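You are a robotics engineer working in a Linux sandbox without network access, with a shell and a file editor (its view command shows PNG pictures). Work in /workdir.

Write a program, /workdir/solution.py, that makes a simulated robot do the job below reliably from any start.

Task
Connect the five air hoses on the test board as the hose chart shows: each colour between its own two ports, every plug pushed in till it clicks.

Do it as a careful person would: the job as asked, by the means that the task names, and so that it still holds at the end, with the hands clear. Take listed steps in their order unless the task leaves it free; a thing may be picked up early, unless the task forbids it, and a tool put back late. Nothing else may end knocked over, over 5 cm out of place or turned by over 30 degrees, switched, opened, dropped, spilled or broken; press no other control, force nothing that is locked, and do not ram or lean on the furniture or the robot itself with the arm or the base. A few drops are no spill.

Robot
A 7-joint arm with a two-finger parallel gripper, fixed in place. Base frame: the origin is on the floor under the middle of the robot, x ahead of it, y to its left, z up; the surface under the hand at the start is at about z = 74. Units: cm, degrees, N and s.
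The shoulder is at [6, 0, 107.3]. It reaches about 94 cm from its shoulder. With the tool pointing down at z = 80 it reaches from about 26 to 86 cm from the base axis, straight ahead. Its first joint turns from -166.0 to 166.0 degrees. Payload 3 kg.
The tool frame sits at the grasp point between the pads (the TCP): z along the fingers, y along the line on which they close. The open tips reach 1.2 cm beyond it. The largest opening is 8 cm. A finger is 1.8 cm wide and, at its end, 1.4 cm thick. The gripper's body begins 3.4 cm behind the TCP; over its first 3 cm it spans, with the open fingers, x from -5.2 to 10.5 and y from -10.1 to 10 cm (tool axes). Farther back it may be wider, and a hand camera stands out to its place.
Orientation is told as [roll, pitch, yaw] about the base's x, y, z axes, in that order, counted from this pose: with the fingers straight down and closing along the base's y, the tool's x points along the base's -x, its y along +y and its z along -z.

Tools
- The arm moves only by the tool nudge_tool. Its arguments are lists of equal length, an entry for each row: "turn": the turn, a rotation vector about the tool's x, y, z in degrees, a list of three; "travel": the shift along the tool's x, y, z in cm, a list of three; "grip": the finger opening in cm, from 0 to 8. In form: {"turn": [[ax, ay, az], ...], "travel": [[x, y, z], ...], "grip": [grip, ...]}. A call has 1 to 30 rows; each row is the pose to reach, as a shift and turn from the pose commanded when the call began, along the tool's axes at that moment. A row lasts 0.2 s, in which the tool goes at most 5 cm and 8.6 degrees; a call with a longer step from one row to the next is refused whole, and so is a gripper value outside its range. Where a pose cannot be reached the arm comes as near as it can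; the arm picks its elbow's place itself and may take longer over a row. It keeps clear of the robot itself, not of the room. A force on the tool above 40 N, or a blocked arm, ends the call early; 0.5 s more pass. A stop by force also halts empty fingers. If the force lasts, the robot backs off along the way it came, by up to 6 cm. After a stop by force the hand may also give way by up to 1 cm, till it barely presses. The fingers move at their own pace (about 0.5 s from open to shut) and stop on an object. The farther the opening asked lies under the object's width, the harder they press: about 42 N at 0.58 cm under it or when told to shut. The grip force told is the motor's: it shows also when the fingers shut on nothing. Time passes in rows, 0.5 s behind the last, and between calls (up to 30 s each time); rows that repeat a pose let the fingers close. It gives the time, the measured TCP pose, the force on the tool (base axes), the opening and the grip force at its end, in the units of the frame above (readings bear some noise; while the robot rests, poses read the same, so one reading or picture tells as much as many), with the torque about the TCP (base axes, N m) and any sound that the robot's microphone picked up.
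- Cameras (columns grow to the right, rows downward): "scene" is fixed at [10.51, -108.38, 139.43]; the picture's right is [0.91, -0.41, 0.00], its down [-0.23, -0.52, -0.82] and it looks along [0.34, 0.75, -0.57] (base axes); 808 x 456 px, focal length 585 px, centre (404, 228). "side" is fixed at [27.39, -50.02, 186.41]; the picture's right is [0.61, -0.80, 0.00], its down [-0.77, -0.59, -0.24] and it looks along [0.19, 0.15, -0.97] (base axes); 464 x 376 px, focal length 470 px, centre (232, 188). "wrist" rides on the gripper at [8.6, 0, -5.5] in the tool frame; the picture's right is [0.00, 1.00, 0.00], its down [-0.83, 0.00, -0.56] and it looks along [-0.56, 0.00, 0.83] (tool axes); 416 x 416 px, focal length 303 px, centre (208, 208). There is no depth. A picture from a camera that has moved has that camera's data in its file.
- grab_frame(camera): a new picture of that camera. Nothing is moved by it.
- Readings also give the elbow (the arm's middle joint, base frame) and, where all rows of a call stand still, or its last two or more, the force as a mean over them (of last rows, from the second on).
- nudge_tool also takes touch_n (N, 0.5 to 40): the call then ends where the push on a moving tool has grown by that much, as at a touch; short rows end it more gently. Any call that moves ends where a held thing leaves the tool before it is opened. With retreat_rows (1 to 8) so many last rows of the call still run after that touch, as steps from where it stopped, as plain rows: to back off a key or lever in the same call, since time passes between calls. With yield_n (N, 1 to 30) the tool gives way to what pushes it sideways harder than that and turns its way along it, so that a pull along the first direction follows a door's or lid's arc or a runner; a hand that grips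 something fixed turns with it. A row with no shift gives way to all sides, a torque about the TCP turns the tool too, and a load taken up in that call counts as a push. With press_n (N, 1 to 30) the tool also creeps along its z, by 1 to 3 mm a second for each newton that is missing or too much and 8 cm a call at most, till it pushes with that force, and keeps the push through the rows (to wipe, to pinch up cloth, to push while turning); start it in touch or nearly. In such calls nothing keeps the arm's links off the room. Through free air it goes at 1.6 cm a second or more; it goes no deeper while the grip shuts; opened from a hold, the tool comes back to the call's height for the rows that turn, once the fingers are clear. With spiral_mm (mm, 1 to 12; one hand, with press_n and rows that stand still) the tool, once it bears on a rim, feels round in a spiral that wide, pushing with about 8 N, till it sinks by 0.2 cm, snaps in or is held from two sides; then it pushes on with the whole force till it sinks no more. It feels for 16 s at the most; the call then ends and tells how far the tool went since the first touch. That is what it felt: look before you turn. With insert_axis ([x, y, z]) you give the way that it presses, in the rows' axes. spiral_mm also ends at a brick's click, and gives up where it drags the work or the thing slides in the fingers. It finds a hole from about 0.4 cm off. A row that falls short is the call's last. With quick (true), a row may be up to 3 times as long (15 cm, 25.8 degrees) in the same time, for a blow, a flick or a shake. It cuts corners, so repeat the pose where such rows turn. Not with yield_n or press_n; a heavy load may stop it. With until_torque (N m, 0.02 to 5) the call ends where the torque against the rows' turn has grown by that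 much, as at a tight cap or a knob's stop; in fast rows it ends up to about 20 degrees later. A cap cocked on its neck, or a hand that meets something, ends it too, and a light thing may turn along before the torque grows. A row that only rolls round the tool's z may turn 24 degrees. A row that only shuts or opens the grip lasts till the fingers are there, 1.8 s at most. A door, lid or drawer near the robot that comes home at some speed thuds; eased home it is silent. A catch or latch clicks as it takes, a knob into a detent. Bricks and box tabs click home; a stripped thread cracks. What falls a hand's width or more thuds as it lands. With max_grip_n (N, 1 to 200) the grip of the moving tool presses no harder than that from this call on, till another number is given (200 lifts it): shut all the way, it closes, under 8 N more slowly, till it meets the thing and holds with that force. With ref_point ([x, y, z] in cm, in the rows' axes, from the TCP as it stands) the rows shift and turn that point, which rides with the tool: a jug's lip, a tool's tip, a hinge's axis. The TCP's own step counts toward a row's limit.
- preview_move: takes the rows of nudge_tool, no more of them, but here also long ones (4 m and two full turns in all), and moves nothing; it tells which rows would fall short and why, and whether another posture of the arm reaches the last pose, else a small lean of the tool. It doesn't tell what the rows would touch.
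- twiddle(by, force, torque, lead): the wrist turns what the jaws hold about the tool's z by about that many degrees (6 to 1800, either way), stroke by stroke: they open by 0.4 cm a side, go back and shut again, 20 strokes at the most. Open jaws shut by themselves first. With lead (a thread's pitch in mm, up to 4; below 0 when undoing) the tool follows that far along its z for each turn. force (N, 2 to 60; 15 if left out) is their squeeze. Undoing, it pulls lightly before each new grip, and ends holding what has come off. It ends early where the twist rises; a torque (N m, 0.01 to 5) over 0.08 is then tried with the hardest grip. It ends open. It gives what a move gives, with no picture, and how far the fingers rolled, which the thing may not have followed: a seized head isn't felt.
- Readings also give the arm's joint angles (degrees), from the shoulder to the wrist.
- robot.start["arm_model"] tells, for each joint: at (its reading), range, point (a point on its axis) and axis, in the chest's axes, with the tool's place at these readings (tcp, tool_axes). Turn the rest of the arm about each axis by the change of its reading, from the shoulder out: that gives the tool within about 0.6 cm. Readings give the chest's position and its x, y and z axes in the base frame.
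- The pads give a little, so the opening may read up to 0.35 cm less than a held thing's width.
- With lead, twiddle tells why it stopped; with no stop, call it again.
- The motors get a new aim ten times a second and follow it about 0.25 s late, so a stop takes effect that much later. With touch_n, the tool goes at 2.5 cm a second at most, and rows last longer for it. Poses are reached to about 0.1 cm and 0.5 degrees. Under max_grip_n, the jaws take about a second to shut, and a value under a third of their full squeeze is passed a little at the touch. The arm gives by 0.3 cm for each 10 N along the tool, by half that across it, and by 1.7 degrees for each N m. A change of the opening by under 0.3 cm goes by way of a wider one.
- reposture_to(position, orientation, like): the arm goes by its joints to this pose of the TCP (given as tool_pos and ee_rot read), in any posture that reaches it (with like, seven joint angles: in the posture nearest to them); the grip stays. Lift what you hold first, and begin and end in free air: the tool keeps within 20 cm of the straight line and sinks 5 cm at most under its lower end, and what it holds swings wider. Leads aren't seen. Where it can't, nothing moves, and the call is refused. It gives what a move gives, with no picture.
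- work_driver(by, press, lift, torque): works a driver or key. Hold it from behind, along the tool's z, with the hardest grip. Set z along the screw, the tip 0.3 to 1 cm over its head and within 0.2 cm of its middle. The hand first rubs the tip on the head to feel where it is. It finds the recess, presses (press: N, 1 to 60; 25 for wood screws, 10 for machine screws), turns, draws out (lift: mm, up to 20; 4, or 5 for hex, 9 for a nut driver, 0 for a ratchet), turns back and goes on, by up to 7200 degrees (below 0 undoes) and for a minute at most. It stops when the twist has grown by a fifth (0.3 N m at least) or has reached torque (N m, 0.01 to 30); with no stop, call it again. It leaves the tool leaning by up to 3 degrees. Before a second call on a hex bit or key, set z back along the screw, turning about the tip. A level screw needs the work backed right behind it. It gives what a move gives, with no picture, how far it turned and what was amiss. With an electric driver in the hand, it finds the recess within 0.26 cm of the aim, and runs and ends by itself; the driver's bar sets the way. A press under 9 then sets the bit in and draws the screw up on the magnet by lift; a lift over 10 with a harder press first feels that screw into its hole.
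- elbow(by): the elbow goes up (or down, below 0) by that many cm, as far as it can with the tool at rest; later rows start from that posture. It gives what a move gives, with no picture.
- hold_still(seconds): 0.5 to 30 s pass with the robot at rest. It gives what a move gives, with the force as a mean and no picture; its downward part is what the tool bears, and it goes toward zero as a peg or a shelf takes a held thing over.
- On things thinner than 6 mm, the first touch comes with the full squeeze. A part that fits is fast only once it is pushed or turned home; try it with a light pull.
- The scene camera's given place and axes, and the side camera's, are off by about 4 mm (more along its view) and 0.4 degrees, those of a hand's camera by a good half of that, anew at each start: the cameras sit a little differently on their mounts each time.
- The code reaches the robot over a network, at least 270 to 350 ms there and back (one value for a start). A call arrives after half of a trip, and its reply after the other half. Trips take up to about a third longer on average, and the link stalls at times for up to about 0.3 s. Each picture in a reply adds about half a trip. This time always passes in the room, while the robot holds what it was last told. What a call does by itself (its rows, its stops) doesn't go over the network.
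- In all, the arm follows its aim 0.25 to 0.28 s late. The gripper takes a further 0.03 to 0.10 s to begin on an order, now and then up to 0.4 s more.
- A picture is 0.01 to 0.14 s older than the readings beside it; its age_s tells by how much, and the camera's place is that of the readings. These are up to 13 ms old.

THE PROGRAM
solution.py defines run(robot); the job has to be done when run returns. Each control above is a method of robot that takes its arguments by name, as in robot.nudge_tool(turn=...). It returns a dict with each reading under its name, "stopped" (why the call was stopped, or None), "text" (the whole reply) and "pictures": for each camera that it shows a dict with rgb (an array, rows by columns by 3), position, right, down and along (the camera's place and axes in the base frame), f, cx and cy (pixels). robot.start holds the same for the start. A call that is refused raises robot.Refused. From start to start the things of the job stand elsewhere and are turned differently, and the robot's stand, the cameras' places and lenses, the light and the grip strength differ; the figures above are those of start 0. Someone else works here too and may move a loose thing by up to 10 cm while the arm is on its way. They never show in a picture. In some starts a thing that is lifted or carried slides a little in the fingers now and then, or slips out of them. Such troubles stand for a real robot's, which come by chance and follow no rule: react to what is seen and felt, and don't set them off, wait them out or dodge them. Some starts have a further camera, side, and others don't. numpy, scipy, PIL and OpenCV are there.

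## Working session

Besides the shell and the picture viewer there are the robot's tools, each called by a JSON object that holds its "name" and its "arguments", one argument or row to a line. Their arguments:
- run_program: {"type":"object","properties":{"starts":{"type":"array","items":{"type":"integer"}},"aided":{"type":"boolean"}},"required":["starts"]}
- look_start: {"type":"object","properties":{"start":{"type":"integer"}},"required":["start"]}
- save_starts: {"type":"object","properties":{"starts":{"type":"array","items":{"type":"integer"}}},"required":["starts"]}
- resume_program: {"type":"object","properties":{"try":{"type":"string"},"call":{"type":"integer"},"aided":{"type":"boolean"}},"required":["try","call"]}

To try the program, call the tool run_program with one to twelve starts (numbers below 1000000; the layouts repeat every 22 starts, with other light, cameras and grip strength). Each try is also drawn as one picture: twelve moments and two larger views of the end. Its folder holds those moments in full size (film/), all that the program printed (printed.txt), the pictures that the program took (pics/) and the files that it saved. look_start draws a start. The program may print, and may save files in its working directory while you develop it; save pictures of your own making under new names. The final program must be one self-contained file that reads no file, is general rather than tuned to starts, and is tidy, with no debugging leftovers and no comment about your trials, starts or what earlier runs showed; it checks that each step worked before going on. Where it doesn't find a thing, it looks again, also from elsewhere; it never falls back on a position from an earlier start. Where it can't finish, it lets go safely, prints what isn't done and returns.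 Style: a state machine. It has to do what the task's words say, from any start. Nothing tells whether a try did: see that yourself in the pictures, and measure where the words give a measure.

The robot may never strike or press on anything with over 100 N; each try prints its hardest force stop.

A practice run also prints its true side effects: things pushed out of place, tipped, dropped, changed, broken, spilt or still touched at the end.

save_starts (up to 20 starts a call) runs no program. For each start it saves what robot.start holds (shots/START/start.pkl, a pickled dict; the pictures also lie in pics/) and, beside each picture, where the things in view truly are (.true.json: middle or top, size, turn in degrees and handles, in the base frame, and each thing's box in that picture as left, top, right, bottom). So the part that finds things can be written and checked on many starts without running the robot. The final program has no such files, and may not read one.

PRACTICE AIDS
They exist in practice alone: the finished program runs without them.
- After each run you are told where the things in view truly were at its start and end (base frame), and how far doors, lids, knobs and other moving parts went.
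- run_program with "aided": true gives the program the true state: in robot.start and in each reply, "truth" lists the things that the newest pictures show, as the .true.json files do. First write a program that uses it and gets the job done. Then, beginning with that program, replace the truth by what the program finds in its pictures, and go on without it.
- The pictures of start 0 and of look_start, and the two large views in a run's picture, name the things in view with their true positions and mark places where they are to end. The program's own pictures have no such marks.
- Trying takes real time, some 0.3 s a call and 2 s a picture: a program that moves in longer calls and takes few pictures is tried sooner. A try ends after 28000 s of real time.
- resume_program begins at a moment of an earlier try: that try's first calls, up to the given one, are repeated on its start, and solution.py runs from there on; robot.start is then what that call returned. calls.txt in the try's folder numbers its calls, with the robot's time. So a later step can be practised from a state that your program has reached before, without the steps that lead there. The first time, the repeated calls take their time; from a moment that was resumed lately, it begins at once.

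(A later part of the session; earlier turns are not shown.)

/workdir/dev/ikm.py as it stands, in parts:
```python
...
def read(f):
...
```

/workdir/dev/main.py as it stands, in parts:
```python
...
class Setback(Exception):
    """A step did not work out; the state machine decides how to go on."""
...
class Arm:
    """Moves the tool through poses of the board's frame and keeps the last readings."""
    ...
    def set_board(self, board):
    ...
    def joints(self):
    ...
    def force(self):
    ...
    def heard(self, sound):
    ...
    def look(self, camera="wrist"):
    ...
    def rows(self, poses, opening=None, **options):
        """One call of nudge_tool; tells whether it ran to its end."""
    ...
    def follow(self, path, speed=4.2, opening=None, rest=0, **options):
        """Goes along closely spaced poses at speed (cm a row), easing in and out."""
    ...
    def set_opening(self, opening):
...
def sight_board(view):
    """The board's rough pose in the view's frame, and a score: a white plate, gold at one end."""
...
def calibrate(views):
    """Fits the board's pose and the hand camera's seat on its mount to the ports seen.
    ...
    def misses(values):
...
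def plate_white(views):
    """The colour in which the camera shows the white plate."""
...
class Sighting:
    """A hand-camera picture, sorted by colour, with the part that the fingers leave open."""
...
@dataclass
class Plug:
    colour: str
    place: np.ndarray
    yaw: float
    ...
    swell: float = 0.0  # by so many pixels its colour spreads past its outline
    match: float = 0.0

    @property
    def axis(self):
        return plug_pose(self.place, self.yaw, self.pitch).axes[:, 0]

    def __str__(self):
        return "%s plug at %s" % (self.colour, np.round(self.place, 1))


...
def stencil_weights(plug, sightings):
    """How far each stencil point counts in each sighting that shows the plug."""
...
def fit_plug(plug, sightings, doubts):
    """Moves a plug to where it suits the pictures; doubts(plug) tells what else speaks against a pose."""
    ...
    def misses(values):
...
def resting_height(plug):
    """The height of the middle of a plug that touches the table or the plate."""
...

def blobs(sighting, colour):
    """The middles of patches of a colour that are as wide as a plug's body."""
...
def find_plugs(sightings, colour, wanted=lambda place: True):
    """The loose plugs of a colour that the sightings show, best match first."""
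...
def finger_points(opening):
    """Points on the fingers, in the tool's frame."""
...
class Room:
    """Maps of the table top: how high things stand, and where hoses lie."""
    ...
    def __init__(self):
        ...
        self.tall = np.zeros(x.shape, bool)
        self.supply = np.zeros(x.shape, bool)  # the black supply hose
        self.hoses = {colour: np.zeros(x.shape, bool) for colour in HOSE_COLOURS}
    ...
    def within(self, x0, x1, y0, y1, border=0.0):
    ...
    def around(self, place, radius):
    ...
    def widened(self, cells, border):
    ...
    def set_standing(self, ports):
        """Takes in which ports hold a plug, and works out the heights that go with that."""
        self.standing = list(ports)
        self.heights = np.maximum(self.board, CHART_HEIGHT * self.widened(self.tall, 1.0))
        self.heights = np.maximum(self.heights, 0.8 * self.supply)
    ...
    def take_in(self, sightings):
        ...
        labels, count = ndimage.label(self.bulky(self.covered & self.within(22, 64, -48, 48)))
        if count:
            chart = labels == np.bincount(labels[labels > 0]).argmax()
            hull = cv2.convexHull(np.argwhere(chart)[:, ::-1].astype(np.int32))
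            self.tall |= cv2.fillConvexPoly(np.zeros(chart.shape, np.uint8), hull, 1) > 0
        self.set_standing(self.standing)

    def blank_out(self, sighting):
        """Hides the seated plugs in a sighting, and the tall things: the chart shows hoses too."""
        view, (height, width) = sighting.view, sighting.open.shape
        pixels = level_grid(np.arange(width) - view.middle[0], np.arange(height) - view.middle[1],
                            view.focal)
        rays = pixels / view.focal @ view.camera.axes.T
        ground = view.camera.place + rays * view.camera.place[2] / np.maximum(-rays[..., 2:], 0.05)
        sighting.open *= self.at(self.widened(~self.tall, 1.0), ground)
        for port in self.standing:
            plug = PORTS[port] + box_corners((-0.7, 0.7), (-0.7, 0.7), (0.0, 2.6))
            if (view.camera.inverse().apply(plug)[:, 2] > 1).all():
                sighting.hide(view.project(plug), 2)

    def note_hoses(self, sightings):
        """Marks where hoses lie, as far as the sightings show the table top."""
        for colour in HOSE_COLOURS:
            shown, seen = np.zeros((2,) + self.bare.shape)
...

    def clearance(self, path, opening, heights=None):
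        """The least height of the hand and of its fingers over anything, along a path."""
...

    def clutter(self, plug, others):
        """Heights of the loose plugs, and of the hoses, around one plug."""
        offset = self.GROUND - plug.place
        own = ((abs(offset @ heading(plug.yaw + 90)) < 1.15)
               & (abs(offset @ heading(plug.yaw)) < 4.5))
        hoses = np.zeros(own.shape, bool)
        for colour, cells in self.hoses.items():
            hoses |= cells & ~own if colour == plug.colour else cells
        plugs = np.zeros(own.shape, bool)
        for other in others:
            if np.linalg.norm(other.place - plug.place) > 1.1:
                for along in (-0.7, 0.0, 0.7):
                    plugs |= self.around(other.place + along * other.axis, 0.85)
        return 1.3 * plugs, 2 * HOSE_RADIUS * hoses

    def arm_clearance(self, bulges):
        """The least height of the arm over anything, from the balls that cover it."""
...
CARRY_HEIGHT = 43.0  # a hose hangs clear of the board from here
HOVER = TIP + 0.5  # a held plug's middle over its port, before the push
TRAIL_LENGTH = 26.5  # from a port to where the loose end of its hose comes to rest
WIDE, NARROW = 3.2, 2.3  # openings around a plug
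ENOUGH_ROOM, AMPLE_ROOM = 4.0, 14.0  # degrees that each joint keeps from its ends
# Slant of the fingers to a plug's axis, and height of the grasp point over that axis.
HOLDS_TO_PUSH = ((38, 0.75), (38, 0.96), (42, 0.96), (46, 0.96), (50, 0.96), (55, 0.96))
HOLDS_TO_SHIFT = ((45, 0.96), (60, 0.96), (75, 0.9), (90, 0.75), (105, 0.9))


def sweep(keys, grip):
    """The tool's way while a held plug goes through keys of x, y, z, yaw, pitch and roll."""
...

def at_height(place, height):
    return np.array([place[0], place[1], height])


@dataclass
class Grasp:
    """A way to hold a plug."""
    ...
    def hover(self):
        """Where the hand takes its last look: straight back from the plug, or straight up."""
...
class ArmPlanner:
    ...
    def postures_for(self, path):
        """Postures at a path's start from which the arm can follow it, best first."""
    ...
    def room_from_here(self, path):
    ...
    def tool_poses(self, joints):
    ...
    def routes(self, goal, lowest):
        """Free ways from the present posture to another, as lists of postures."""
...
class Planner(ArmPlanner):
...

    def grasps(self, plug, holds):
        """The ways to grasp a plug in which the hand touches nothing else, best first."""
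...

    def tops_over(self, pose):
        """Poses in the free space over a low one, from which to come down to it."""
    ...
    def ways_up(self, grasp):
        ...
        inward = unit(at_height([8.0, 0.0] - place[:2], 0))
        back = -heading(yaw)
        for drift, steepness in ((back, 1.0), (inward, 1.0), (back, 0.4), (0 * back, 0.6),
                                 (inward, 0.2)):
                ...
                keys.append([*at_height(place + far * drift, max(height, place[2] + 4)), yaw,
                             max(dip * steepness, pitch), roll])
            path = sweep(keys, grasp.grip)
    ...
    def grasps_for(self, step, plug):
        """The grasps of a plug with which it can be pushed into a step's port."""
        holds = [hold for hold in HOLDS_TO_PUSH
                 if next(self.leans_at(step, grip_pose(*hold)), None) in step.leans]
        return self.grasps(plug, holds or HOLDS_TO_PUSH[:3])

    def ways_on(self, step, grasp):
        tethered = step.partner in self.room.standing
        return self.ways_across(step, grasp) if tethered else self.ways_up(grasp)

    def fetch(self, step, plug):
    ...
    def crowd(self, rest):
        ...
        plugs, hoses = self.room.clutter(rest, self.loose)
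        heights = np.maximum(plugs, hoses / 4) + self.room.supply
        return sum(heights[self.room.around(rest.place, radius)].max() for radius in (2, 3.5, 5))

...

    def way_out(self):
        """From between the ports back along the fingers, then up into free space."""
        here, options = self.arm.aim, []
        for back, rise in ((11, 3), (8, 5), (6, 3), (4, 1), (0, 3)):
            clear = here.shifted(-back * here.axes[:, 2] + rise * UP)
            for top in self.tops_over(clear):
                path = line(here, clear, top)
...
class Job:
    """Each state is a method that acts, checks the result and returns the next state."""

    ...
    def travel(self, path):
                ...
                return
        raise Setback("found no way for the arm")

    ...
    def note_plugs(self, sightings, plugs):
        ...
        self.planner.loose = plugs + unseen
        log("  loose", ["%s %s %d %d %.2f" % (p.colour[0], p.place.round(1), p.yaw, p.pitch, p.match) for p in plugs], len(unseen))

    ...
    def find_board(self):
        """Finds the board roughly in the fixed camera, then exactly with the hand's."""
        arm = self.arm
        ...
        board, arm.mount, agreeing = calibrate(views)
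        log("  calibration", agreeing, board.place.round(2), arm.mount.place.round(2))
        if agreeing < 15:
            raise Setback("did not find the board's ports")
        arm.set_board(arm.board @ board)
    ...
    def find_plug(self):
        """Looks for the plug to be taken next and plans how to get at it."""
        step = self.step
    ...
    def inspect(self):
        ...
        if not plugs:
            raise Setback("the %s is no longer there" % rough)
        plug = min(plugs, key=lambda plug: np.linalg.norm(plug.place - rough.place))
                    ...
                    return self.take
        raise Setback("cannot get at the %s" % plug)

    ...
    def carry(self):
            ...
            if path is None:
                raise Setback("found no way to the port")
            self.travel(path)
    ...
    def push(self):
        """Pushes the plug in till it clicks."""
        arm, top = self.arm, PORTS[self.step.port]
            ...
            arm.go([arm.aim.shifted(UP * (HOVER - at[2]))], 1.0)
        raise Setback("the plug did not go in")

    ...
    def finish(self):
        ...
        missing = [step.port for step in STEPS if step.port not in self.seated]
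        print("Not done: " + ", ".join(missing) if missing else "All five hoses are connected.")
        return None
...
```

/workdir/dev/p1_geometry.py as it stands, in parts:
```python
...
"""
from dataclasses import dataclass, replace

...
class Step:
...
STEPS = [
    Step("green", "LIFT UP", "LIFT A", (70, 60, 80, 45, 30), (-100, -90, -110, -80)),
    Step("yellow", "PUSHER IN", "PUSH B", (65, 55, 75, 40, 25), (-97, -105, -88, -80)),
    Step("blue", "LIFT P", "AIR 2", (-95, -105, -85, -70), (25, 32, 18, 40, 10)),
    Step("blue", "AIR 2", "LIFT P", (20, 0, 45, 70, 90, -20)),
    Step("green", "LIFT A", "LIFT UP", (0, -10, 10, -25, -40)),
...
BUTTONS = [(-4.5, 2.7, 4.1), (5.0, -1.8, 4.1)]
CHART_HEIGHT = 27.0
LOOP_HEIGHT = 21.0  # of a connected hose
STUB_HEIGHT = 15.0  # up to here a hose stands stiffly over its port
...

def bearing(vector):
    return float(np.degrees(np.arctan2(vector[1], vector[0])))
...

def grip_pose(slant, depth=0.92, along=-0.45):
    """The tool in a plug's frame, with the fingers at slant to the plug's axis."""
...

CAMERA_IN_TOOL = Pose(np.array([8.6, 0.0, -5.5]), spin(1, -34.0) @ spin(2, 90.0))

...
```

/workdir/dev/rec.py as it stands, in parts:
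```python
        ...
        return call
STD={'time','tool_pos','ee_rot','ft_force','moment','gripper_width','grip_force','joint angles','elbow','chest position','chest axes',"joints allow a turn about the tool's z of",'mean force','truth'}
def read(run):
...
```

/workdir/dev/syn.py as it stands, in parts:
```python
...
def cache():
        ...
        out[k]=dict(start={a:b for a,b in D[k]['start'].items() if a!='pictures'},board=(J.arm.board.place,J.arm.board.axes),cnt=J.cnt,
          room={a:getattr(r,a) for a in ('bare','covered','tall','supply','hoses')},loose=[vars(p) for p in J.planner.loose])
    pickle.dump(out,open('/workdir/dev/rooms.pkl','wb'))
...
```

View /workdir/v/a.png

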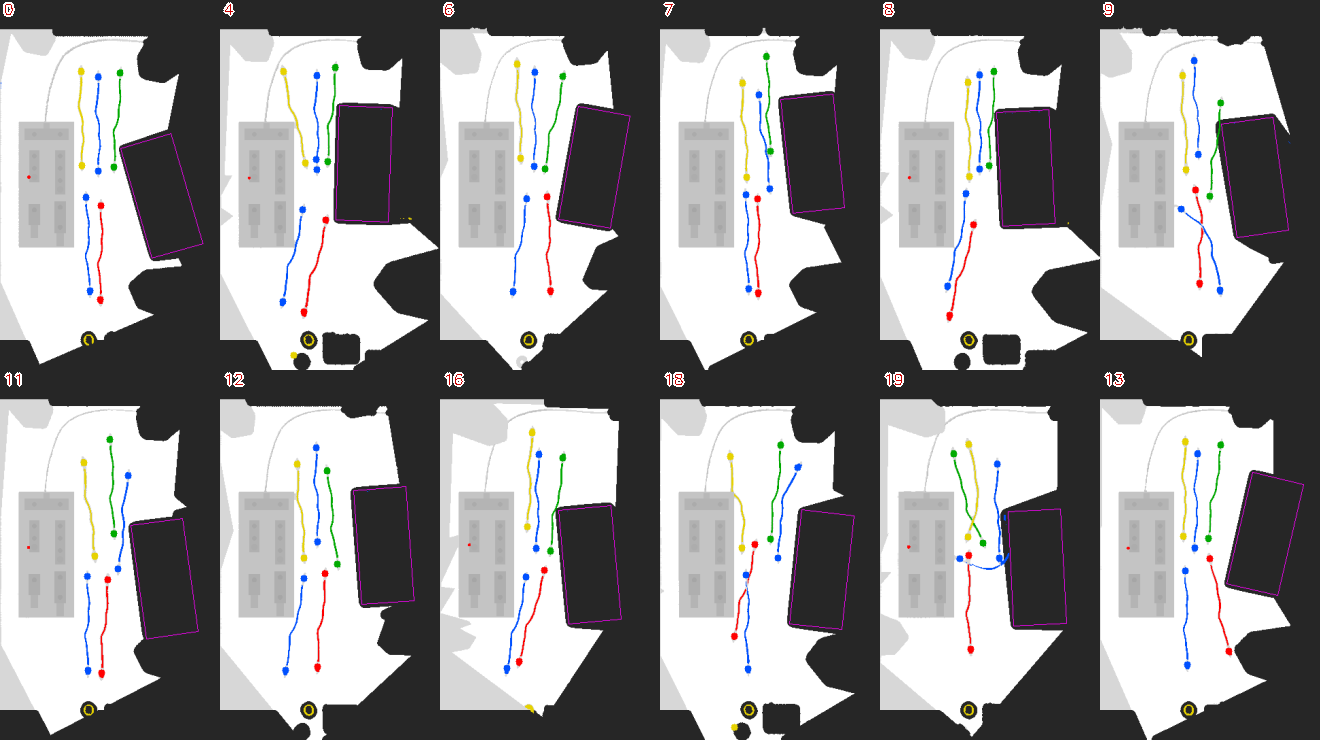

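```bash
cd /workdir/dev
python - <<'E'
s=open('p1_geometry.py').read()
s=s.replace('''    Step("green", "LIFT UP", "LIFT A", (70, 60, 80, 45, 30), (-100, -90, -110, -80)),
    Step("yellow", "PUSHER IN", "PUSH B", (65, 55, 75, 40, 25), (-97, -105, -88, -80)),
''','''    Step("yellow", "PUSHER IN", "PUSH B", (65, 55, 75, 40, 25), (-97, -105, -88, -80)),
    Step("green", "LIFT UP", "LIFT A", (70, 60, 80, 45, 30), (-103, -95, -110, -88)),
''')
s=s.replace('''CHART_HEIGHT = 27.0
''','''CHART_HEIGHT, CHART_SLOPE = 27.0, 2.3
''')
open('p1_geometry.py','w').write(s)

s=open('p4_plugs.py').read()
s=s.replace('''class Plug:
    colour: str''','''class Plug:
    """A plug, or a piece of its hose; the yaw points toward the plug's tip."""
    colour: str''')
s=s.replace('''    match: float = 0.0

''','''    match: float = 0.0
    lead: float = 0.0  # for a piece of hose, how far it is from the plug

''',1)
s=s.replace('''        return "%s plug at %s" % (self.colour, np.round(self.place, 1))''','''        return "%s %s at %s" % (self.colour, "hose" if self.lead else "plug", self.place.round(1))''')
open('p4_plugs.py','w').write(s)

s=open('p5_room.py').read()
s=s.replace('''        self.supply = np.zeros''','''        self.ceiling = np.full(x.shape, CHART_HEIGHT)  # of the tall things
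        self.supply = np.zeros''')
s=s.replace('''CHART_HEIGHT * self.widened(self.tall, 1.0))''','''self.ceiling * self.widened(self.tall, 1.0))''')
a=s.index('        if count:\n'); b=s.index('    def blank_out')
s=s[:a]+'''        if count:
            self.mark_chart(labels == np.bincount(labels[labels > 0]).argmax())
        self.set_standing(self.standing)

    def mark_chart(self, cells):
        """Marks the chart, whose face leans back from the long edge that is nearest the board."""
        hull = cv2.convexHull(np.argwhere(cells)[:, ::-1].astype(np.int32))
        chart = cv2.fillConvexPoly(np.zeros(cells.shape, np.uint8), hull, 1) > 0
        self.tall |= chart
        edge = self.GROUND[cells & self.widened(~cells, 0.3)]

        def edge_length(yaw):
            depths = edge @ heading(yaw)
            return (depths < depths.min() + 0.8).sum() * self.CELL

        yaw = max(range(-35, 36), key=edge_length)
        depth = self.GROUND @ heading(yaw) - (edge @ heading(yaw)).min()
        sloped = self.widened(chart, 2.0) & (edge_length(yaw) > 25)
        self.ceiling = np.where(sloped, np.clip(CHART_SLOPE * (depth + 1), 0, CHART_HEIGHT),
                                CHART_HEIGHT)

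'''+s[b:]
s=s.replace('''    def clearance(self, path''','''    def hose_near(self, guess):
        """The piece of hose that lies about as guessed, or None."""
        points = self.GROUND[self.hoses[guess.colour] & self.around(guess.place, 1.9)]
        if len(points) < 10:
            return None
        middle = points.mean(0)
        _, spread, axes = np.linalg.svd((points - middle) / np.sqrt(len(points)), False)
        along = axes[0] * np.sign(axes[0] @ guess.axis)
        if spread[0] < 0.6 or spread[1] > 0.3 or along @ guess.axis < 0.75:
            return None
        place = middle + along * ((guess.place - middle) @ along)
        return replace(guess, place=at_height(place, HOSE_RADIUS), yaw=bearing(along), pitch=0.0)

    def trace(self, plug):
        """The pieces of hose that lie on the table behind a plug."""
        pieces, last = [], plug
        for lead in np.arange(4.0, HOSE_LENGTH + 1, 1.5):
            gap = lead - last.lead
            guess = replace(last, place=last.place - gap * heading(last.yaw), pitch=0.0, lead=lead)
            piece = self.hose_near(guess) if gap < 7.5 else None
            if piece:
                pieces.append(piece)
                last = piece
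        return pieces

    def clearance(self, path''')
a=s.index('    def clutter'); b=s.index('    def arm_clearance')
s=s[:a]+'''    def clutter(self, plug, others):
        """Heights of the loose plugs, and of the hoses, around a plug or a piece of hose."""
        offset = self.GROUND - plug.place
        own = ((abs(offset @ heading(plug.yaw + 90)) < 1.15)
               & (abs(offset @ heading(plug.yaw)) < 4.5))
        hoses = self.supply.copy()
        for colour, cells in self.hoses.items():
            hoses |= cells & ~own if colour == plug.colour else cells
        plugs = np.zeros(own.shape, bool)
        for other in others:
            if np.linalg.norm(other.place - plug.place) > 1.1:
                for along in (-0.7, 0.0, 0.7):
                    plugs |= self.around(other.place + along * other.axis, 0.85)
        return 1.3 * plugs, 2 * HOSE_RADIUS * hoses

'''+s[b:]
open('p5_room.py','w').write(s)

s=open('p6_plan.py').read()
s=s.replace('''def at_height(place, height):
    return np.array([place[0], place[1], height])


''','')
s=s.replace('''# Slant of the fingers to a plug's axis, and height of the grasp point over that axis.
HOLDS_TO_PUSH = ((38, 0.75), (38, 0.96), (42, 0.96), (46, 0.96), (50, 0.96), (55, 0.96))
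HOLDS_TO_SHIFT = ((45, 0.96), (60, 0.96), (75, 0.9), (90, 0.75), (105, 0.9))
''','''GRIPS_TO_PUSH = [grip_pose(38, 0.75)] + [grip_pose(slant) for slant in (38, 42, 46, 50, 55)]
GRIPS_TO_SHIFT = [grip_pose(45), grip_pose(60), grip_pose(75, 0.9), grip_pose(90, 0.75, 0.0),
                  grip_pose(105, 0.9, 0.0), grip_pose(90, 0.75, 0.0, 180)]
GRIPS_ON_HOSE = [grip_pose(90, 1.1, 0.0, skew + turn)
                 for skew in (0, -28, 28, -52, 52) for turn in (0, 180)]
''')
a=s.index('    def grasps(self'); b=s.index('    def tops_over')
s=s[:a]+'''    def grasps(self, plug, grips):
        """The ways to grasp a plug in which the hand touches nothing else, best first."""
        plugs, hoses = self.room.clutter(plug, self.loose)
        heights = np.maximum(self.room.heights, plugs)
        found = []
        for roll in (0,) if plug.lead else (0, -12, 12, -25, 25, -45, 45):
            for rank, grip in enumerate(grips):
                skewed = abs(grip.axes[1, 1]) < 0.8
                options = []
                for opening in (WIDE + 1.5, WIDE + 0.7) if skewed else (WIDE, NARROW):
                    grasp = Grasp(plug, roll, grip, opening)
                    if (self.room.clearance([grasp.pose], opening, heights) < 0.08 or
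                            self.room.clearance(line(grasp.pose, grasp.hover), opening, heights) < 0):
                        continue
                    tips = np.vstack([grasp.pose.apply(finger_points(gap))
                                      for gap in (1.5, 2.5, opening + 0.3)])
                    pinched = (tips[:, 2] < self.room.at(hoses, tips)).any()
                    grasp.cost = (10 * rank / len(grips) + abs(roll) / 4 + 3 * len(options)
                                  + 20 * pinched + (6 + plug.lead / 3) * (plug.lead > 0))
                    options.append(grasp)
                found += sorted(options, key=lambda grasp: grasp.cost)[:1]
        return sorted(found, key=lambda grasp: grasp.cost)

'''+s[b:]
s=s.replace('''        back = -heading(yaw)
        for drift,''','''        back, upright = -heading(yaw), 95 - np.degrees(np.arccos(grasp.grip.axes[0, 2]))
        for drift,''')
s=s.replace('''                             max(dip * steepness, pitch), roll])''','''                             max(min(dip * steepness, upright), pitch), roll])''')
s=s.replace('''        holds = [hold for hold in HOLDS_TO_PUSH
                 if next(self.leans_at(step, grip_pose(*hold)), None) in step.leans]
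        return self.grasps(plug, holds or HOLDS_TO_PUSH[:3])
''','''        grips = [grip for grip in GRIPS_TO_PUSH
                 if next(self.leans_at(step, grip), None) in step.leans]
        return self.grasps(plug, grips or GRIPS_TO_PUSH[:3])
''')
s=s.replace('''    def ways_on(self, step, grasp):
        tethered = step.partner in self.room.standing
        return self.ways_across(step, grasp) if tethered else self.ways_up(grasp)
''','''    def tethered(self, step):
        return step.partner in self.room.standing

    def ways_on(self, step, grasp):
        return self.ways_across(step, grasp) if self.tethered(step) else self.ways_up(grasp)
''')
s=s.replace('''        heights = np.maximum(plugs, hoses / 4) + self.room.supply
''','''        heights = np.maximum(plugs, hoses / 2)
''')
s=s.replace('''    def way_out(self):''','''    def rests(self, step):
        """Places on the table from which a plug can be fetched for a step, best first."""
        if self.tethered(step):
            anchor = PORTS[step.partner]
            yaws = (50, 35, 65, 20, 80) if anchor[1] > 3 else (-95, -80, -110, -65, -50)
            options = [(anchor + 25.5 * heading(yaw), yaw) for yaw in yaws]
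        else:
            options = [((x, 40), yaw) for x, yaw in ((12, 100), (15, 95), (9, 105), (18, 90), (21, 85))]
        rests = [Plug(step.colour, at_height(place, LYING_HEIGHT), yaw, 0) for place, yaw in options]
        costs = [rank + 3 * self.crowd(rest) for rank, rest in enumerate(rests)]
        return [rests[k] for k in np.argsort(costs) if self.fetch(step, rests[k])] or rests

    def ways_aside(self, step, key, grip, rests, lead=0.0):
        """Ways to put a held hose down, so that its plug comes to one of the rests.

        For a hose that is plugged in they begin at the key, for a free one up where it hangs.
        """
        for rest in rests:
            if self.tethered(step):
                end = [*(rest.place + 0.5 * UP), rest.yaw, 5, 0]
                path = self.way_round(PORTS[step.partner], key, end, grip)
                if path:
                    yield path
                continue
            ahead, length = heading(rest.yaw), HOSE_LENGTH + 2 * FERRULE
            for yaw, near in ((rest.yaw, lead), (rest.yaw + 180, length - lead)):
                if near > 22:
                    continue
                keys = [[*at_height(rest.place + along * ahead, height), yaw, 0, 0]
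                        for along, height in ((-24, CARRY_HEIGHT), (-24, 26 - near / 3),
                                              (1 - 0.6 * near, 7), (-near, 1.2))]
                path = sweep(keys, grip)
                if self.room.clearance(path, WIDE) > 0.3:
                    yield path

    def ways_off(self, step, grasp, rests):
        """Ways on from a grasp that only serves to move the hose to a better place."""
        if self.tethered(step):
            return self.ways_aside(step, grasp.key, grasp.grip, rests)
        ways = self.ways_aside(step, grasp.key, grasp.grip, rests, grasp.plug.lead)
        return self.ways_up(grasp) if any(map(self.postures_for, ways)) else ()

    def grasps_to_shift(self, plug):
        return self.grasps(plug, GRIPS_ON_HOSE if plug.lead else GRIPS_TO_SHIFT)

    def way_out(self):''')
open('p6_plan.py','w').write(s)

s=open('p1_geometry.py').read()
s=s.replace('''def bearing(vector):''','''def at_height(place, height):
    return np.array([place[0], place[1], height], float)


def bearing(vector):''')
a=s.index('def grip_pose'); b=s.index('CAMERA_IN_TOOL =')
s=s[:a]+'''def grip_pose(slant, depth=0.96, along=-0.45, skew=0.0):
    """The tool in a plug's frame, with the fingers at slant to the plug's axis."""
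    return Pose(np.array([along, 0.0, depth]), spin(1, 90.0 + slant) @ spin(2, 180.0 + skew))


'''+s[b:]
open('p1_geometry.py','w').write(s)
E
cat > p7_job.py <<'E'
# -------------------------------------------------------- the state machine

ALL_SPOTS = ((6, -30), (24, -28), (20, 4), (27, 34), (9, 36))
FAR_SPOTS = ((-6, 40), (-6, 12), (-6, -18), (-4, -44), (16, -46), (36, -36), (34, 42))


def log(*words, **more):
    pass


class Job:
    """Each state is a method that acts, checks the result and returns the next state."""

    MAX_SETBACKS = 7  # for one port
    MAX_SHIFTS = 4

    def __init__(self, robot):
        self.arm = Arm(robot)
        self.room = Room()
        self.planner = Planner(self.arm, self.room)
        self.white = None  # the plate's colour, once the board is found
        self.step = None
        self.setbacks = Counter()  # by step
        self.shifts = Counter()  # by step
        self.misses = []  # where grasps have failed
        self.pops = 0  # of those heard, how many have been looked into
        self.approach = None
        self.rests = []  # not empty while a hose is only being moved to a better place
        self.onward = []  # the way on from the grasp
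        self.held = None  # the grasp, while the fingers hold something

    def run(self):
        state = self.find_board
        while state is not None:
            log("==", state.__name__, self.arm.reply["time"], self.step and self.step.port)
            try:
                state = state()
            except Setback as setback:
                print("%s: %s" % (self.step.port if self.step else "board", setback))
                log("SETBACK", setback, scene=True)
                self.setbacks[self.step] += 1
                state = self.put_aside if self.holding and state != self.put_aside else self.withdraw

    # ---- moving and looking

    @property
    def seated(self):
        return self.room.standing

    @property
    def holding(self):
        return self.held is not None and self.arm.width > (0.08 if self.held.plug.lead else 0.25)

    def go(self, path, speed, **options):
        """Moves along a path; what the fingers hold has to stay in them."""
        self.arm.go(path, speed, **options)
        if self.held and not self.holding:
            raise Setback("the hose left the fingers")

    def swing_to(self, postures):
        """Takes the arm through free space to the first of some postures that it can get to."""
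        arm, planner = self.arm, self.planner
        for goal in postures[:6]:
            for _ in range(2):
                ends = planner.tool_poses(np.array([arm.joints, goal]))
                lowest = min(end.place[2] for end in ends) - 4
                route = next(planner.routes(goal, lowest), None)
                if route is None:
                    break
                log("  swing", arm.joints.round(), np.round(route), arm.reply["time"])
                if all(map(arm.reposture, planner.tool_poses(np.array(route)), route)):
                    return True
        return False

    def travel(self, path, postures=None):
        """Brings the hand through free space to a path's start, ready to follow the path."""
        planner, way = self.planner, line(self.arm.aim, path[0])
        if (postures is None and planner.room_from_here(path) > 2 * ENOUGH_ROOM
                and self.room.clearance(way[::2], 8.0, self.room.travel_heights) > 0):
            self.go(way, 3.0 if self.held else 4.2)
        elif not self.swing_to(postures or planner.postures_for(path)):
            raise Setback("found no way for the arm")

    def look_at(self, target, eye, turn=-105):
        """A picture of a target, with the hand turned so that the arm can hold it."""
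        outward = bearing(np.subtract(target, self.planner.shoulder))
        for more in (0, -30, 30, -60, 60, -100, 100):
            pose = looking_pose(eye, target, outward + turn + more)
            if (self.room.clearance([pose], 8.0, self.room.travel_heights) > 0
                    and self.planner.postures_for([pose])):
                self.travel([pose])
                self.arm.rows([pose], 8.0)
                return [self.arm.look()]
        return []

    def look_down(self, spots):
        """Pictures of spots on the table, each taken as steeply as the arm's reach allows."""
        shoulder, views = self.planner.shoulder, []
        for spot in spots:
            away = spot - shoulder[:2]
            eye = shoulder[:2] + unit(away) * np.clip(np.linalg.norm(away), 36, 64)
            views += self.look_at((*spot, 0), (*eye, 47))
        return views

    def sight(self, view=None):
        sighting = Sighting(view or self.arm.look(), self.white, self.arm.width)
        return sighting

    def survey(self, spots):
        """Looks at some spots, beginning with the nearer end of their row."""
        first, last = (np.linalg.norm(self.arm.aim.place[:2] - spots[k]) for k in (0, -1))
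        self.take_in(self.look_down(spots if first < last else spots[::-1]))

    def take_in(self, views):
        """Brings the maps and the list of loose plugs up to date."""
        sightings = [Sighting(view, self.white, 8.0) for view in views]
        if not sightings:
            raise Setback("found no place to look from")
        self.room.take_in(sightings)
        for sighting in sightings:
            self.room.blank_out(sighting)
        self.room.note_hoses(sightings)
        found = [plug for colour in HOSE_COLOURS
                 for plug in find_plugs(sightings, colour, lambda place: place[2] < 9)]
        log("  loose", ["%s %s %d %d %.2f" % (p.colour[0], p.place.round(1), p.yaw, p.pitch, p.match) for p in found])
        self.planner.loose = found + [
            plug for plug in self.planner.loose if not stencil_weights(plug, sightings)
            and all(np.linalg.norm(plug.place - other.place) > 1.5 for other in found)]

    def measure_grip(self):
        """Looks where the plug sits between the fingers, and corrects the grip by that."""
        if not 0.9 < self.arm.width < 1.7:
            raise Setback("the fingers do not hold the plug's body")
        sighting, grip = self.sight(), self.held.grip
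        sighting.view = replace(sighting.view, camera=grip @ CAMERA_IN_TOOL @ self.arm.mount)
        sighting.open[:] = 1

        def doubts(plug):
            return np.array([plug.place[2] * 3, plug.pitch / 4, plug.yaw / 4])

        fits = [fit_plug(Plug(self.step.colour, np.array([along, 0, 0]), 0, 0), [sighting], doubts)
                for along in (0.0, -0.7, 0.7)]
        plug = max(fits, key=lambda fit: fit.match)
        log("  held", plug.place.round(2), round(plug.yaw, 1), round(plug.pitch, 1), round(plug.swell, 2), round(plug.match, 2), self.arm.width, truth=("held", self.arm.pose @ grip.inverse(), self.step.colour))
        if plug.match < 0.6:
            raise Setback("the plug sits badly in the fingers")
        self.held = replace(self.held, grip=grip.shifted([-plug.place[0], 0, 0]))

    # ---- choosing

    def candidates(self):
        """The loose plugs that would do for the present step."""
        step = self.step
        plugs = [plug for plug in self.planner.loose
                 if plug.colour == step.colour and plug.match > 0.75]
        if self.planner.tethered(step):
            def strain(plug):
                away = (plug.place - PORTS[step.partner])[:2]
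                return (abs(np.linalg.norm(away) - TRAIL_LENGTH) / 8 + 5 * (1 - plug.match)
                        + abs(wrap(plug.yaw - bearing(away))) / 45 + len(self.room.trace(plug)) / 6)

            near = [plug for plug in plugs
                    if np.linalg.norm(plug.place - PORTS[step.partner]) < HOSE_LENGTH + 3]
            return sorted(near, key=strain)[:1]
        if len(plugs) > 2 and self.setbacks[step] < 2:
            # Of two like hoses, first take the one that lies where loose ends will land.
            sides = [plug.place[1] - 17 * plug.axis[1] for plug in plugs]
            return [plug for plug, side in zip(plugs, sides) if side > max(sides) - 15]
        return plugs

    def searches(self):
        """Rows of spots at which to look for the plug: where it should be, then everywhere."""
        plugs = self.candidates()
        if plugs:
            ends = [max(plugs, key=lambda plug: side * plug.place[1]).place[:2] for side in (1, -1)]
            yield [ends[0] + [-5, 0], (ends[0] + ends[1]) / 2 + [5, 0], ends[1] + [-5, 0]][
                :2 if len(plugs) == 1 else 3]
        yield ALL_SPOTS
        yield FAR_SPOTS

    def misses_at(self, plug):
        return sum(np.linalg.norm(plug.place - miss) < 2 for miss in self.misses)

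    def plan_to_fetch(self, plugs):
        """The best approach to one of some plugs that lets the hand push it into its port."""
        self.rests = []
        plans = [self.planner.fetch(self.step, plug) for plug in plugs if self.misses_at(plug) < 2]
        return min(filter(None, plans), default=None,
                   key=lambda plan: plan.cost + 8 * self.misses_at(plan.grasp.plug))

    def plan_to_shift(self, plugs):
        """The best approach to a plug or its hose from which it can be laid in a better place."""
        planner = self.planner
        self.rests = planner.rests(self.step)
        pieces = plugs + [piece for plug in plugs if not planner.tethered(self.step)
                          for piece in self.room.trace(plug)[:12 if len(plugs) > 1 else None]]
        grasps = [grasp for piece in pieces for grasp in planner.grasps_to_shift(piece)[:6]]
        for grasp in grasps:
            grasp.cost += 8 * self.misses_at(grasp.plug)
        grasps.sort(key=lambda grasp: grasp.cost)
        return planner.approach(grasps, lambda grasp: planner.ways_off(self.step, grasp, self.rests))

    def choose_grasp(self, plug):
        """A grasp of a plug under the hand, and a way on, that the arm can follow as it stands."""
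        planner, options = self.planner, []
        grasps = planner.grasps_to_shift(plug) if self.rests else planner.grasps_for(self.step, plug)
        for grasp in grasps[:10]:
            if self.arm.aim.distance_to(grasp.hover)[1] > 40 or any(
                    cost < grasp.cost - 9 for cost, _, _ in options):
                continue
            ways = (planner.ways_off(self.step, grasp, self.rests) if self.rests
                    else planner.ways_on(self.step, grasp))
            for rank, way in zip(range(8), ways):
                room = planner.room_from_here(line(grasp.hover, grasp.pose) + way)
                if room > ENOUGH_ROOM / 2:
                    options.append((grasp.cost + rank - min(room, 10), grasp, way))
                if room > 10:
                    break
        if not options:
            raise Setback("cannot get at the %s" % plug)
        return min(options, key=lambda option: option[0])[1:]

    # ---- states

    def find_board(self):
        """Finds the board roughly in the fixed camera, then exactly with the hand's."""
        arm = self.arm
        arm.set_board(Pose(np.zeros(3), np.eye(3)))
        arm.set_board(sight_board(arm.look("scene"))[0])
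        self.room.tall = self.room.within(26, 64, -68, 68)
        self.room.set_standing([])
        arm.follow(self.planner.way_out())
        views = (self.look_at((0, 0, 5), (-2, -2, 37), -165)
                 + self.look_at((0, 8, 5), (-1, 10, 24), -115)
                 + self.look_at((0, -6, 5), (6, -12, 24), -70))
        close, views = len(views), views + self.look_down(ALL_SPOTS)
        board, mount, agreeing = calibrate(views) if views else (None, None, 0)
        log("  calibration", len(views), agreeing, board.place.round(2), mount.place.round(2))
        if agreeing < 15:
            raise Setback("did not find the board's ports")
        arm.set_board(arm.board @ board)
        arm.mount = mount
        views = [replace(view, camera=board.inverse() @ view.camera @ mount) for view in views]
        self.white = plate_white(views)
        self.take_in(views[close:])
        return self.next_step

    def next_step(self):
        """Picks the next plug to be pushed in, or goes on to check the board."""
        if self.white is None:
            return self.find_board if self.setbacks[None] < 3 else self.finish
        given_up = {step.colour for step in STEPS if self.setbacks[step] >= self.MAX_SETBACKS}
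        todo = [step for step in STEPS
                if step.port not in self.seated and step.colour not in given_up]
        if todo and self.arm.pops == self.pops:
            self.step = todo[0]
            return self.find_plug
        self.step, self.pops = None, self.arm.pops
        return self.check_board if self.setbacks[None] < self.MAX_SETBACKS else self.finish

    def find_plug(self):
        """Looks for the plug to be taken next and plans how to get at it."""
        for spots in self.searches():
            self.survey(spots)
            plugs = self.candidates()
            self.approach = self.plan_to_fetch(plugs)
            if not self.approach and plugs and self.shifts[self.step] < self.MAX_SHIFTS:
                self.approach = self.plan_to_shift(plugs)
            log("  plan", [str(plug) for plug in plugs], self.approach and (str(self.approach.grasp.plug), round(self.approach.cost, 1), self.approach.grasp.cost), [str(rest) for rest in self.rests[:1]])
            if self.approach:
                return self.inspect
        self.setbacks[self.step] += 2
        raise Setback("found no %s plug that the hand can get at" % self.step.colour)

    def inspect(self):
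        """Comes down over the plug and measures it from close by, from two sides."""
        approach, rough, sightings = self.approach, self.approach.grasp.plug, []
        self.misses.append(rough.place)
        self.travel(approach.legs[0], [approach.joints])
        for leg in approach.legs:
            self.go(leg, 3.5, opening=8.0, rest=2)
            sightings.append(self.sight())
        self.room.note_hoses(sightings)
        if rough.lead:
            plug = self.room.hose_near(rough)
        else:
            plugs = find_plugs(sightings, rough.colour,
                               lambda place: np.linalg.norm((place - rough.place)[:2]) < 5)
            plug = min((plug for plug in plugs
                        if abs(wrap(plug.yaw - rough.yaw)) < 35 and plug.match > 0.75),
                       key=lambda plug: np.linalg.norm(plug.place - rough.place), default=None)
        if plug is None:
            raise Setback("the %s is no longer there" % rough)
        log("  close", plug.place.round(2), round(plug.yaw, 1), round(plug.pitch, 1), round(plug.match, 2), plug.lead, truth=("plug", plug_pose(plug.place, plug.yaw, plug.pitch), plug.colour))
        if not plug.lead:
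            plug = settled(plug)
            self.planner.loose = [plug if other is rough else other for other in self.planner.loose]
        approach.grasp, self.onward = self.choose_grasp(plug)
        log("  grasp", approach.grasp.cost, approach.grasp.roll, np.degrees(np.arccos(approach.grasp.grip.axes[0, 2])).round(), approach.grasp.grip.place, approach.grasp.grip.axes[:, 1].round(1), approach.grasp.opening)
        return self.take

    def take(self):
        """Closes the fingers on the plug, or on the hose."""
        arm, grasp = self.arm, self.approach.grasp
        near = grasp.pose.shifted((grasp.hover.place - grasp.pose.place) * 0.4)
        goal = grasp.pose.shifted(-0.12 * UP * (grasp.plug.lead > 0))
        self.go(line(arm.aim, grasp.hover, near), 2.0, opening=grasp.opening, rest=2)
        arm.follow([goal], 0.45, rest=1, touch_n=6)
        log("  down", round(arm.pose.distance_to(goal)[0], 2), arm.force.round(1))
        if arm.pose.distance_to(goal)[0] > 0.3:
            raise Setback("the fingers met something on their way to the %s" % grasp.plug)
        arm.set_opening(0.0)
        self.held = grasp
        log("  width", arm.width, arm.reply["grip_force"])
        if not self.holding:
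            raise Setback("the fingers missed the %s" % grasp.plug)
        if not self.rests:
            self.measure_grip()
        return self.carry

    def carry(self):
        """Lifts the plug and brings it over its port, or on toward a better place."""
        step, planner = self.step, self.planner
        self.go(self.onward, 2.5, rest=2)
        self.misses.pop()
        planner.loose = [plug for plug in planner.loose if plug is not self.held.plug]
        if self.rests:
            self.shifts[step] += 1
            if planner.tethered(step):
                self.expect_loose(self.arm.aim @ self.held.grip.inverse())
                return self.withdraw
            return self.put_aside
        if not planner.tethered(step):
            lay = planner.way_to_lay(step, self.held.grip)
            if lay is None:
                raise Setback("found no way to the port")
            path, rest = lay
            log("  lay", rest, rest.yaw)
            self.travel(path)
            self.go(path, 2.2, rest=2)
            planner.loose.append(replace(rest, match=1.0))
        return self.push

    def expect_loose(self, frame, lead=0.0):
        """Notes where the plug should lie after the hose has been put down."""
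        place = at_height(frame.apply([lead, 0, 0]), LYING_HEIGHT)
        self.planner.loose.append(
            Plug(self.step.colour, place, bearing(frame.axes[:, 0]), 0, match=1.0))

    def put_aside(self):
        """Lays the held hose on the table, where its plug can be fetched."""
        step, planner, grip = self.step, self.planner, self.held.grip
        frame, rests = self.arm.aim @ grip.inverse(), self.rests or planner.rests(step)
        ways = planner.ways_aside(step, plug_key(frame), grip, rests, self.held.plug.lead)
        if planner.tethered(step):
            path = next((way for way in ways if planner.room_from_here(way) > 1), None)
        else:
            self.go(planner.way_up(CARRY_HEIGHT), 2.5)
            path = next(filter(planner.postures_for, ways), None)
            if path:
                self.travel(path)
        if path is None:
            raise Setback("found no place to put the hose down")
        self.go(path, 2.2, rest=2)
        planner.loose += [replace(rests[0], match=1.0)]
        return self.withdraw

    def push(self):
        """Pushes the plug in till it clicks."""
        arm, top = self.arm, PORTS[self.step.port]
        lean = bearing((arm.aim @ self.held.grip.inverse()).axes[:, 2])
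        for offset in (0.0, 0.5, -0.5, 0.0):
            self.measure_grip()
            grip = self.held.grip
            self.go([plug_pose(top + UP * HOVER + offset * heading(lean), lean, 90) @ grip], 1.0, rest=1)
            down = (-UP @ arm.aim.axes).tolist()
            arm.rows([arm.aim] * 3, press_n=16, spiral_mm=4, insert_axis=down)
            at, clicked = (arm.pose @ grip.inverse()).place - top, arm.heard("snap")
            log("  pushed", at.round(2), clicked, arm.force.round(1), arm.reply["time"])
            if not clicked and at[2] < TIP - 0.25:
                arm.rows([arm.aim] * 8, press_n=21, insert_axis=down)
                at, clicked = (arm.pose @ grip.inverse()).place - top, arm.heard("snap")
                log("  again", at.round(2), clicked, arm.force.round(1), arm.reply["time"])
            if clicked:
                return self.let_go
            self.go([arm.aim.shifted(UP * (HOVER + 0.5 - at[2]))], 1.0, rest=1)
        raise Setback("the plug did not go in")

    def let_go(self):
        """Opens the fingers, draws back and looks whether the plug stands in its port."""
        arm, step = self.arm, self.step
        arm.set_opening(NARROW + 0.3)
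        self.held = None
        self.room.set_standing(self.seated + [step.port])
        path = self.planner.way_out()
        arm.follow(path[:5], 2.0, rest=1)
        arm.set_opening(5.0)
        plug = standing_plug(step, [self.sight()])
        log("  stands", (plug.place - PORTS[step.port]).round(2), round(plug.match, 2), truth=("plug", plug_pose(plug.place, 0, 90), plug.colour))
        arm.follow(path[4:], 3.0)
        log("  out", scene=True)
        return self.next_step

    def withdraw(self):
        """Lets go and brings the hand up into free space."""
        self.arm.set_opening(max(WIDE, min(self.arm.opening, 5.0)))
        self.held = None
        for _ in range(2):
            if self.arm.follow(self.planner.way_out(), 2.5):
                break
        log("  out", scene=True)
        return self.next_step

    def check_board(self):
        """Looks whether every plug that was pushed in still stands in its port."""
        doubtful = [step for step in STEPS if step.port in self.seated]
        for eyes in (((20, -18, 42), (20, 22, 42)), ((0, -34, 40), (2, 38, 40))):
            if doubtful:
                sightings = [self.sight(view) for eye in eyes
                             for view in self.look_at((0, 0.2 * eye[1], 6), eye, -60)]
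                plugs = [max((standing_plug(step, [sighting]) for sighting in sightings),
                             key=lambda plug: plug.match) for step in doubtful]
                log("  check", [(step.port, round(plug.place[2] - PORTS[step.port][2], 2), round(plug.match, 2)) for step, plug in zip(doubtful, plugs)])
                doubtful = [step for step, plug in zip(doubtful, plugs) if plug.match < 0.6]
        for step in doubtful:
            print("%s: the plug is not in its port" % step.port)
            self.setbacks[step] += 1
            self.room.set_standing([port for port in self.seated if port != step.port])
        unfinished = any(step.port not in self.seated and self.setbacks[step] < self.MAX_SETBACKS
                         for step in STEPS)
        self.setbacks[None] += 1
        return self.next_step if unfinished else self.finish

    def finish(self):
        """Tells how far the job got."""
        missing = [step.port for step in STEPS if step.port not in self.seated]
        print("Not done: no plug in " + ", ".join(missing) if missing
              else "All five hoses are connected.")
        return None


def run(robot):
    Job(robot).run()
E
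python - <<'E'
s=open('p1_geometry.py').read()
s=s.replace('from dataclasses','from collections import Counter\nfrom dataclasses')
s=s.replace('''def grip_pose(''','''def plug_key(frame):
    """The x, y, z, yaw, pitch and roll of a plug's frame; an upright plug has no roll."""
    tip, side, back = frame.axes.T
    pitch = np.degrees(np.arcsin(np.clip(-tip[2], -1, 1)))
    if pitch > 85:
        return [*frame.place, bearing(back), pitch, 0.0]
    return [*frame.place, bearing(tip), pitch, np.degrees(np.arctan2(side[2], back[2]))]


def grip_pose(''')
open('p1_geometry.py','w').write(s)
s=open('p4_plugs.py').read()
s=s.replace('''def blobs(''','''def settled(plug):
    """A measured plug, laid flat if it nearly lies flat."""
    flat = resting_height(replace(plug, pitch=0))
    if plug.place[2] < flat + 0.15 and plug.pitch < 7:
        return replace(plug, pitch=0.0, place=at_height(plug.place, flat))
    return replace(plug, place=at_height(plug.place, max(plug.place[2], resting_height(plug))))


def standing_plug(step, sightings):
    """The upright plug over a step's port that best suits the sightings."""
    top = PORTS[step.port]

    def doubts(plug):
        return np.append(30 * (plug.place - top)[:2], plug.pitch - 90)

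    return fit_plug(Plug(step.colour, top + UP * SEATED_HEIGHT, 0, 90), sightings, doubts)


def blobs(''')
open('p4_plugs.py','w').write(s)
s=open('p6_plan.py').read()
s=s.replace('''    def way_out(self):''','''    def way_up(self, height):
        """From where the hand is up to a height, as straight as the arm can follow."""
        here = self.arm.aim
        lifted = here.shifted(UP * np.clip(height - here.place[2], 0, 8))
        ways = [line(here, lifted, Pose(at_height(top.place, max(height, here.place[2])), top.axes))
                for top in self.tops_over(lifted)] or [line(here, lifted)]
        return max(ways, key=lambda way: min(self.room_from_here(way), ENOUGH_ROOM))

    def way_out(self):''')
s=s.replace('''        here, options = self.arm.aim, []
''','''        here, options = self.arm.aim, []
        if here.place[2] > 24 and self.room.clearance([here], 8.0, self.room.travel_heights) > 1:
            return [here, here]
''')
open('p6_plan.py','w').write(s)
s=open('syn.py').read()
s=s.replace("('bare','covered','tall','supply','hoses')","('bare','covered','tall','supply','hoses','ceiling')")
open('syn.py','w').write(s)
E
sh build.sh; export OMP_NUM_THREADS=1 OPENBLAS_NUM_THREADS=1; time python -c "import syn; syn.cache()"; cat > t14.py <<'E'
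import syn,time,sys
from main import *
np.set_printoptions(suppress=True,precision=0,linewidth=200)
names=[s.port for s in STEPS]
for k in map(int,sys.argv[1:]):
    J=syn.make(k); P=J.planner; out=[]; t=time.time()
    for i,st in enumerate(STEPS):
        if st.partner in names[:i]: continue
        J.room.set_standing(names[:i]); J.step=st
        pl=J.candidates(); a=J.plan_to_fetch(pl); o=st.colour[0]+str(len(pl))
        if not a: a=J.plan_to_shift(pl); o+=' SHIFT'
        if a: g=a.grasp; o+=' (%d,%d)=%d'%(*g.plug.place[:2],a.cost)+(' lead %d slant %d skew %d'%(g.plug.lead,np.degrees(np.arccos(g.grip.axes[0,2])),bearing(g.grip.axes[:,1])+90) if J.rests else '')
        else: o+=' NONE'
        out.append(o)
        for p in pl:
            P.loose=[q for q in P.loose if q is not p]
            for q in [p]+J.room.trace(p): J.room.hoses[p.colour]&=~J.room.around(q.place,1.6)
    print(k,' | '.join(out),'%.0fs'%(time.time()-t),flush=True)
E
(python t14.py 0 1 2 3 4 5 6 7 8 9 10 > o1.txt 2>&1 &  python t14.py 11 12 13 14 15 16 17 18 19 20 21 > o2.txt 2>&1; wait); cat o1.txt o2.txt
```

```text
0 y2 (12,41)=-8 | g2 SHIFT (26,35)=-4 lead 5 slant 90 skew 0 | b2 (19,39)=-8 | b2 (15,-39)=1 | r2 (19,-7)=-6 3s
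1 y2 (13,9)=-8 | g2 (22,2)=-10 | b2 (18,2)=-10 | b2 (11,-43)=-9 | r2 SHIFT (25,-40)=-9 lead 0 slant 60 skew 0 2s
2 y2 (12,33)=-6 | g2 (21,43)=-8 | b2 (17,39)=-8 | b2 SHIFT (7,-39)=-8 lead 0 slant 74 skew 0 | r2 (18,-40)=-4 3s
3 y2 (20,28)=10 | g2 (25,39)=-5 | b2 (19,5)=-9 | b2 (12,-1)=-5 | r2 (17,-5)=-9 1s
4 y2 (6,41)=-9 | g2 (25,42)=-3 | b2 (18,40)=-7 | b2 (5,-42)=0 | r2 SHIFT (21,-17)=-3 lead 4 slant 90 skew 0 3s
5 y2 (11,38)=-8 | g2 (23,32)=-12 | b2 (16,46)=-8 | b2 SHIFT (13,-39)=-7 lead 0 slant 74 skew 0 | r2 (18,2)=-8 3s
6 y2 (11,44)=-4 | g2 (28,39)=-2 | b2 (17,6)=-9 | b2 SHIFT (9,-39)=-6 lead 0 slant 60 skew 0 | r2 (23,-39)=1 2s
7 y2 (13,37)=-8 | g2 (21,46)=-8 | b2 SHIFT (19,32)=-4 lead 0 slant 105 skew 0 | b2 (15,-38)=0 | r2 (18,-5)=-9 3s
8 y2 (15,37)=-8 | g2 (24,41)=0 | b2 (19,40)=-7 | b2 (14,-3)=-3 | r2 SHIFT (17,-14)=-6 lead 0 slant 90 skew 0 2s
9 y2 (13,40)=-5 | g2 SHIFT NONE | b2 (17,45)=-3 | b2 (26,-38)=-3 | r2 (17,-1)=-10 3s
10 y2 (14,31)=-8 | g2 (32,39)=-8 | b2 (19,4)=-9 | b2 SHIFT (8,-43)=1 lead 0 slant 60 skew 0 | r2 SHIFT (23,-21)=10 lead 19 slant 90 skew -28 5s
11 y2 (13,33)=-8 | g2 (23,42)=-8 | b2 (29,29)=-6 | b2 (15,-42)=0 | r2 (22,-9)=-8 2s
12 y2 (11,33)=-7 | g2 SHIFT (22,30)=-9 lead 0 slant 74 skew 0 | b2 (18,39)=-8 | b2 (7,-42)=-11 | r2 (21,-6)=-9 3s
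13 y2 (14,41)=-7 | g2 (22,6)=-10 | b2 (17,2)=-8 | b2 (14,-40)=-2 | r2 SHIFT (28,-27)=-3 lead 8 slant 90 skew 0 2s
14 y2 (11,37)=-8 | g2 (19,44)=-4 | b2 (18,36)=-8 | b2 (4,-43)=-8 | r2 SHIFT (10,-38)=-7 lead 0 slant 74 skew 0 2s
15 y2 (11,41)=-8 | g2 (21,38)=-8 | b2 (17,33)=-8 | b2 (7,-46)=-7 | r2 SHIFT (21,-7)=2 lead 4 slant 90 skew 52 2s
16 y2 (14,10)=-10 | g2 (28,35)=-4 | b2 (19,36)=-8 | b2 SHIFT (7,-41)=0 lead 0 slant 60 skew 0 | r2 SHIFT (11,-39)=0 lead 0 slant 60 skew 0 4s
17 y2 (16,38)=-7 | g2 (21,47)=-8 | b2 (18,2)=-10 | b2 (26,-36)=-3 | r2 (18,-10)=-8 1s
18 y2 (8,35)=-8 | g2 (27,40)=-8 | b2 (33,32)=-7 | b2 (15,-41)=8 | r2 (17,3)=-5 1s
19 y2 (15,40)=-8 | g2 (10,37)=-8 | b2 SHIFT (12,-1)=-8 lead 0 slant 60 skew 0 | b0 SHIFT NONE | r2 SHIFT (16,-34)=-3 lead 0 slant 74 skew 0 4s
20 y2 (13,38)=-8 | g2 (23,43)=-8 | b2 (18,46)=-8 | b2 (5,-41)=0 | r2 (22,-36)=-2 1s
21 y2 (9,41)=-4 | g2 (32,31)=0 | b2 (18,10)=-10 | b2 (12,-38)=7 | r2 (18,-44)=-7 1s
real	1m1.297s
user	1m0.695s
sys	0m2.178s
```

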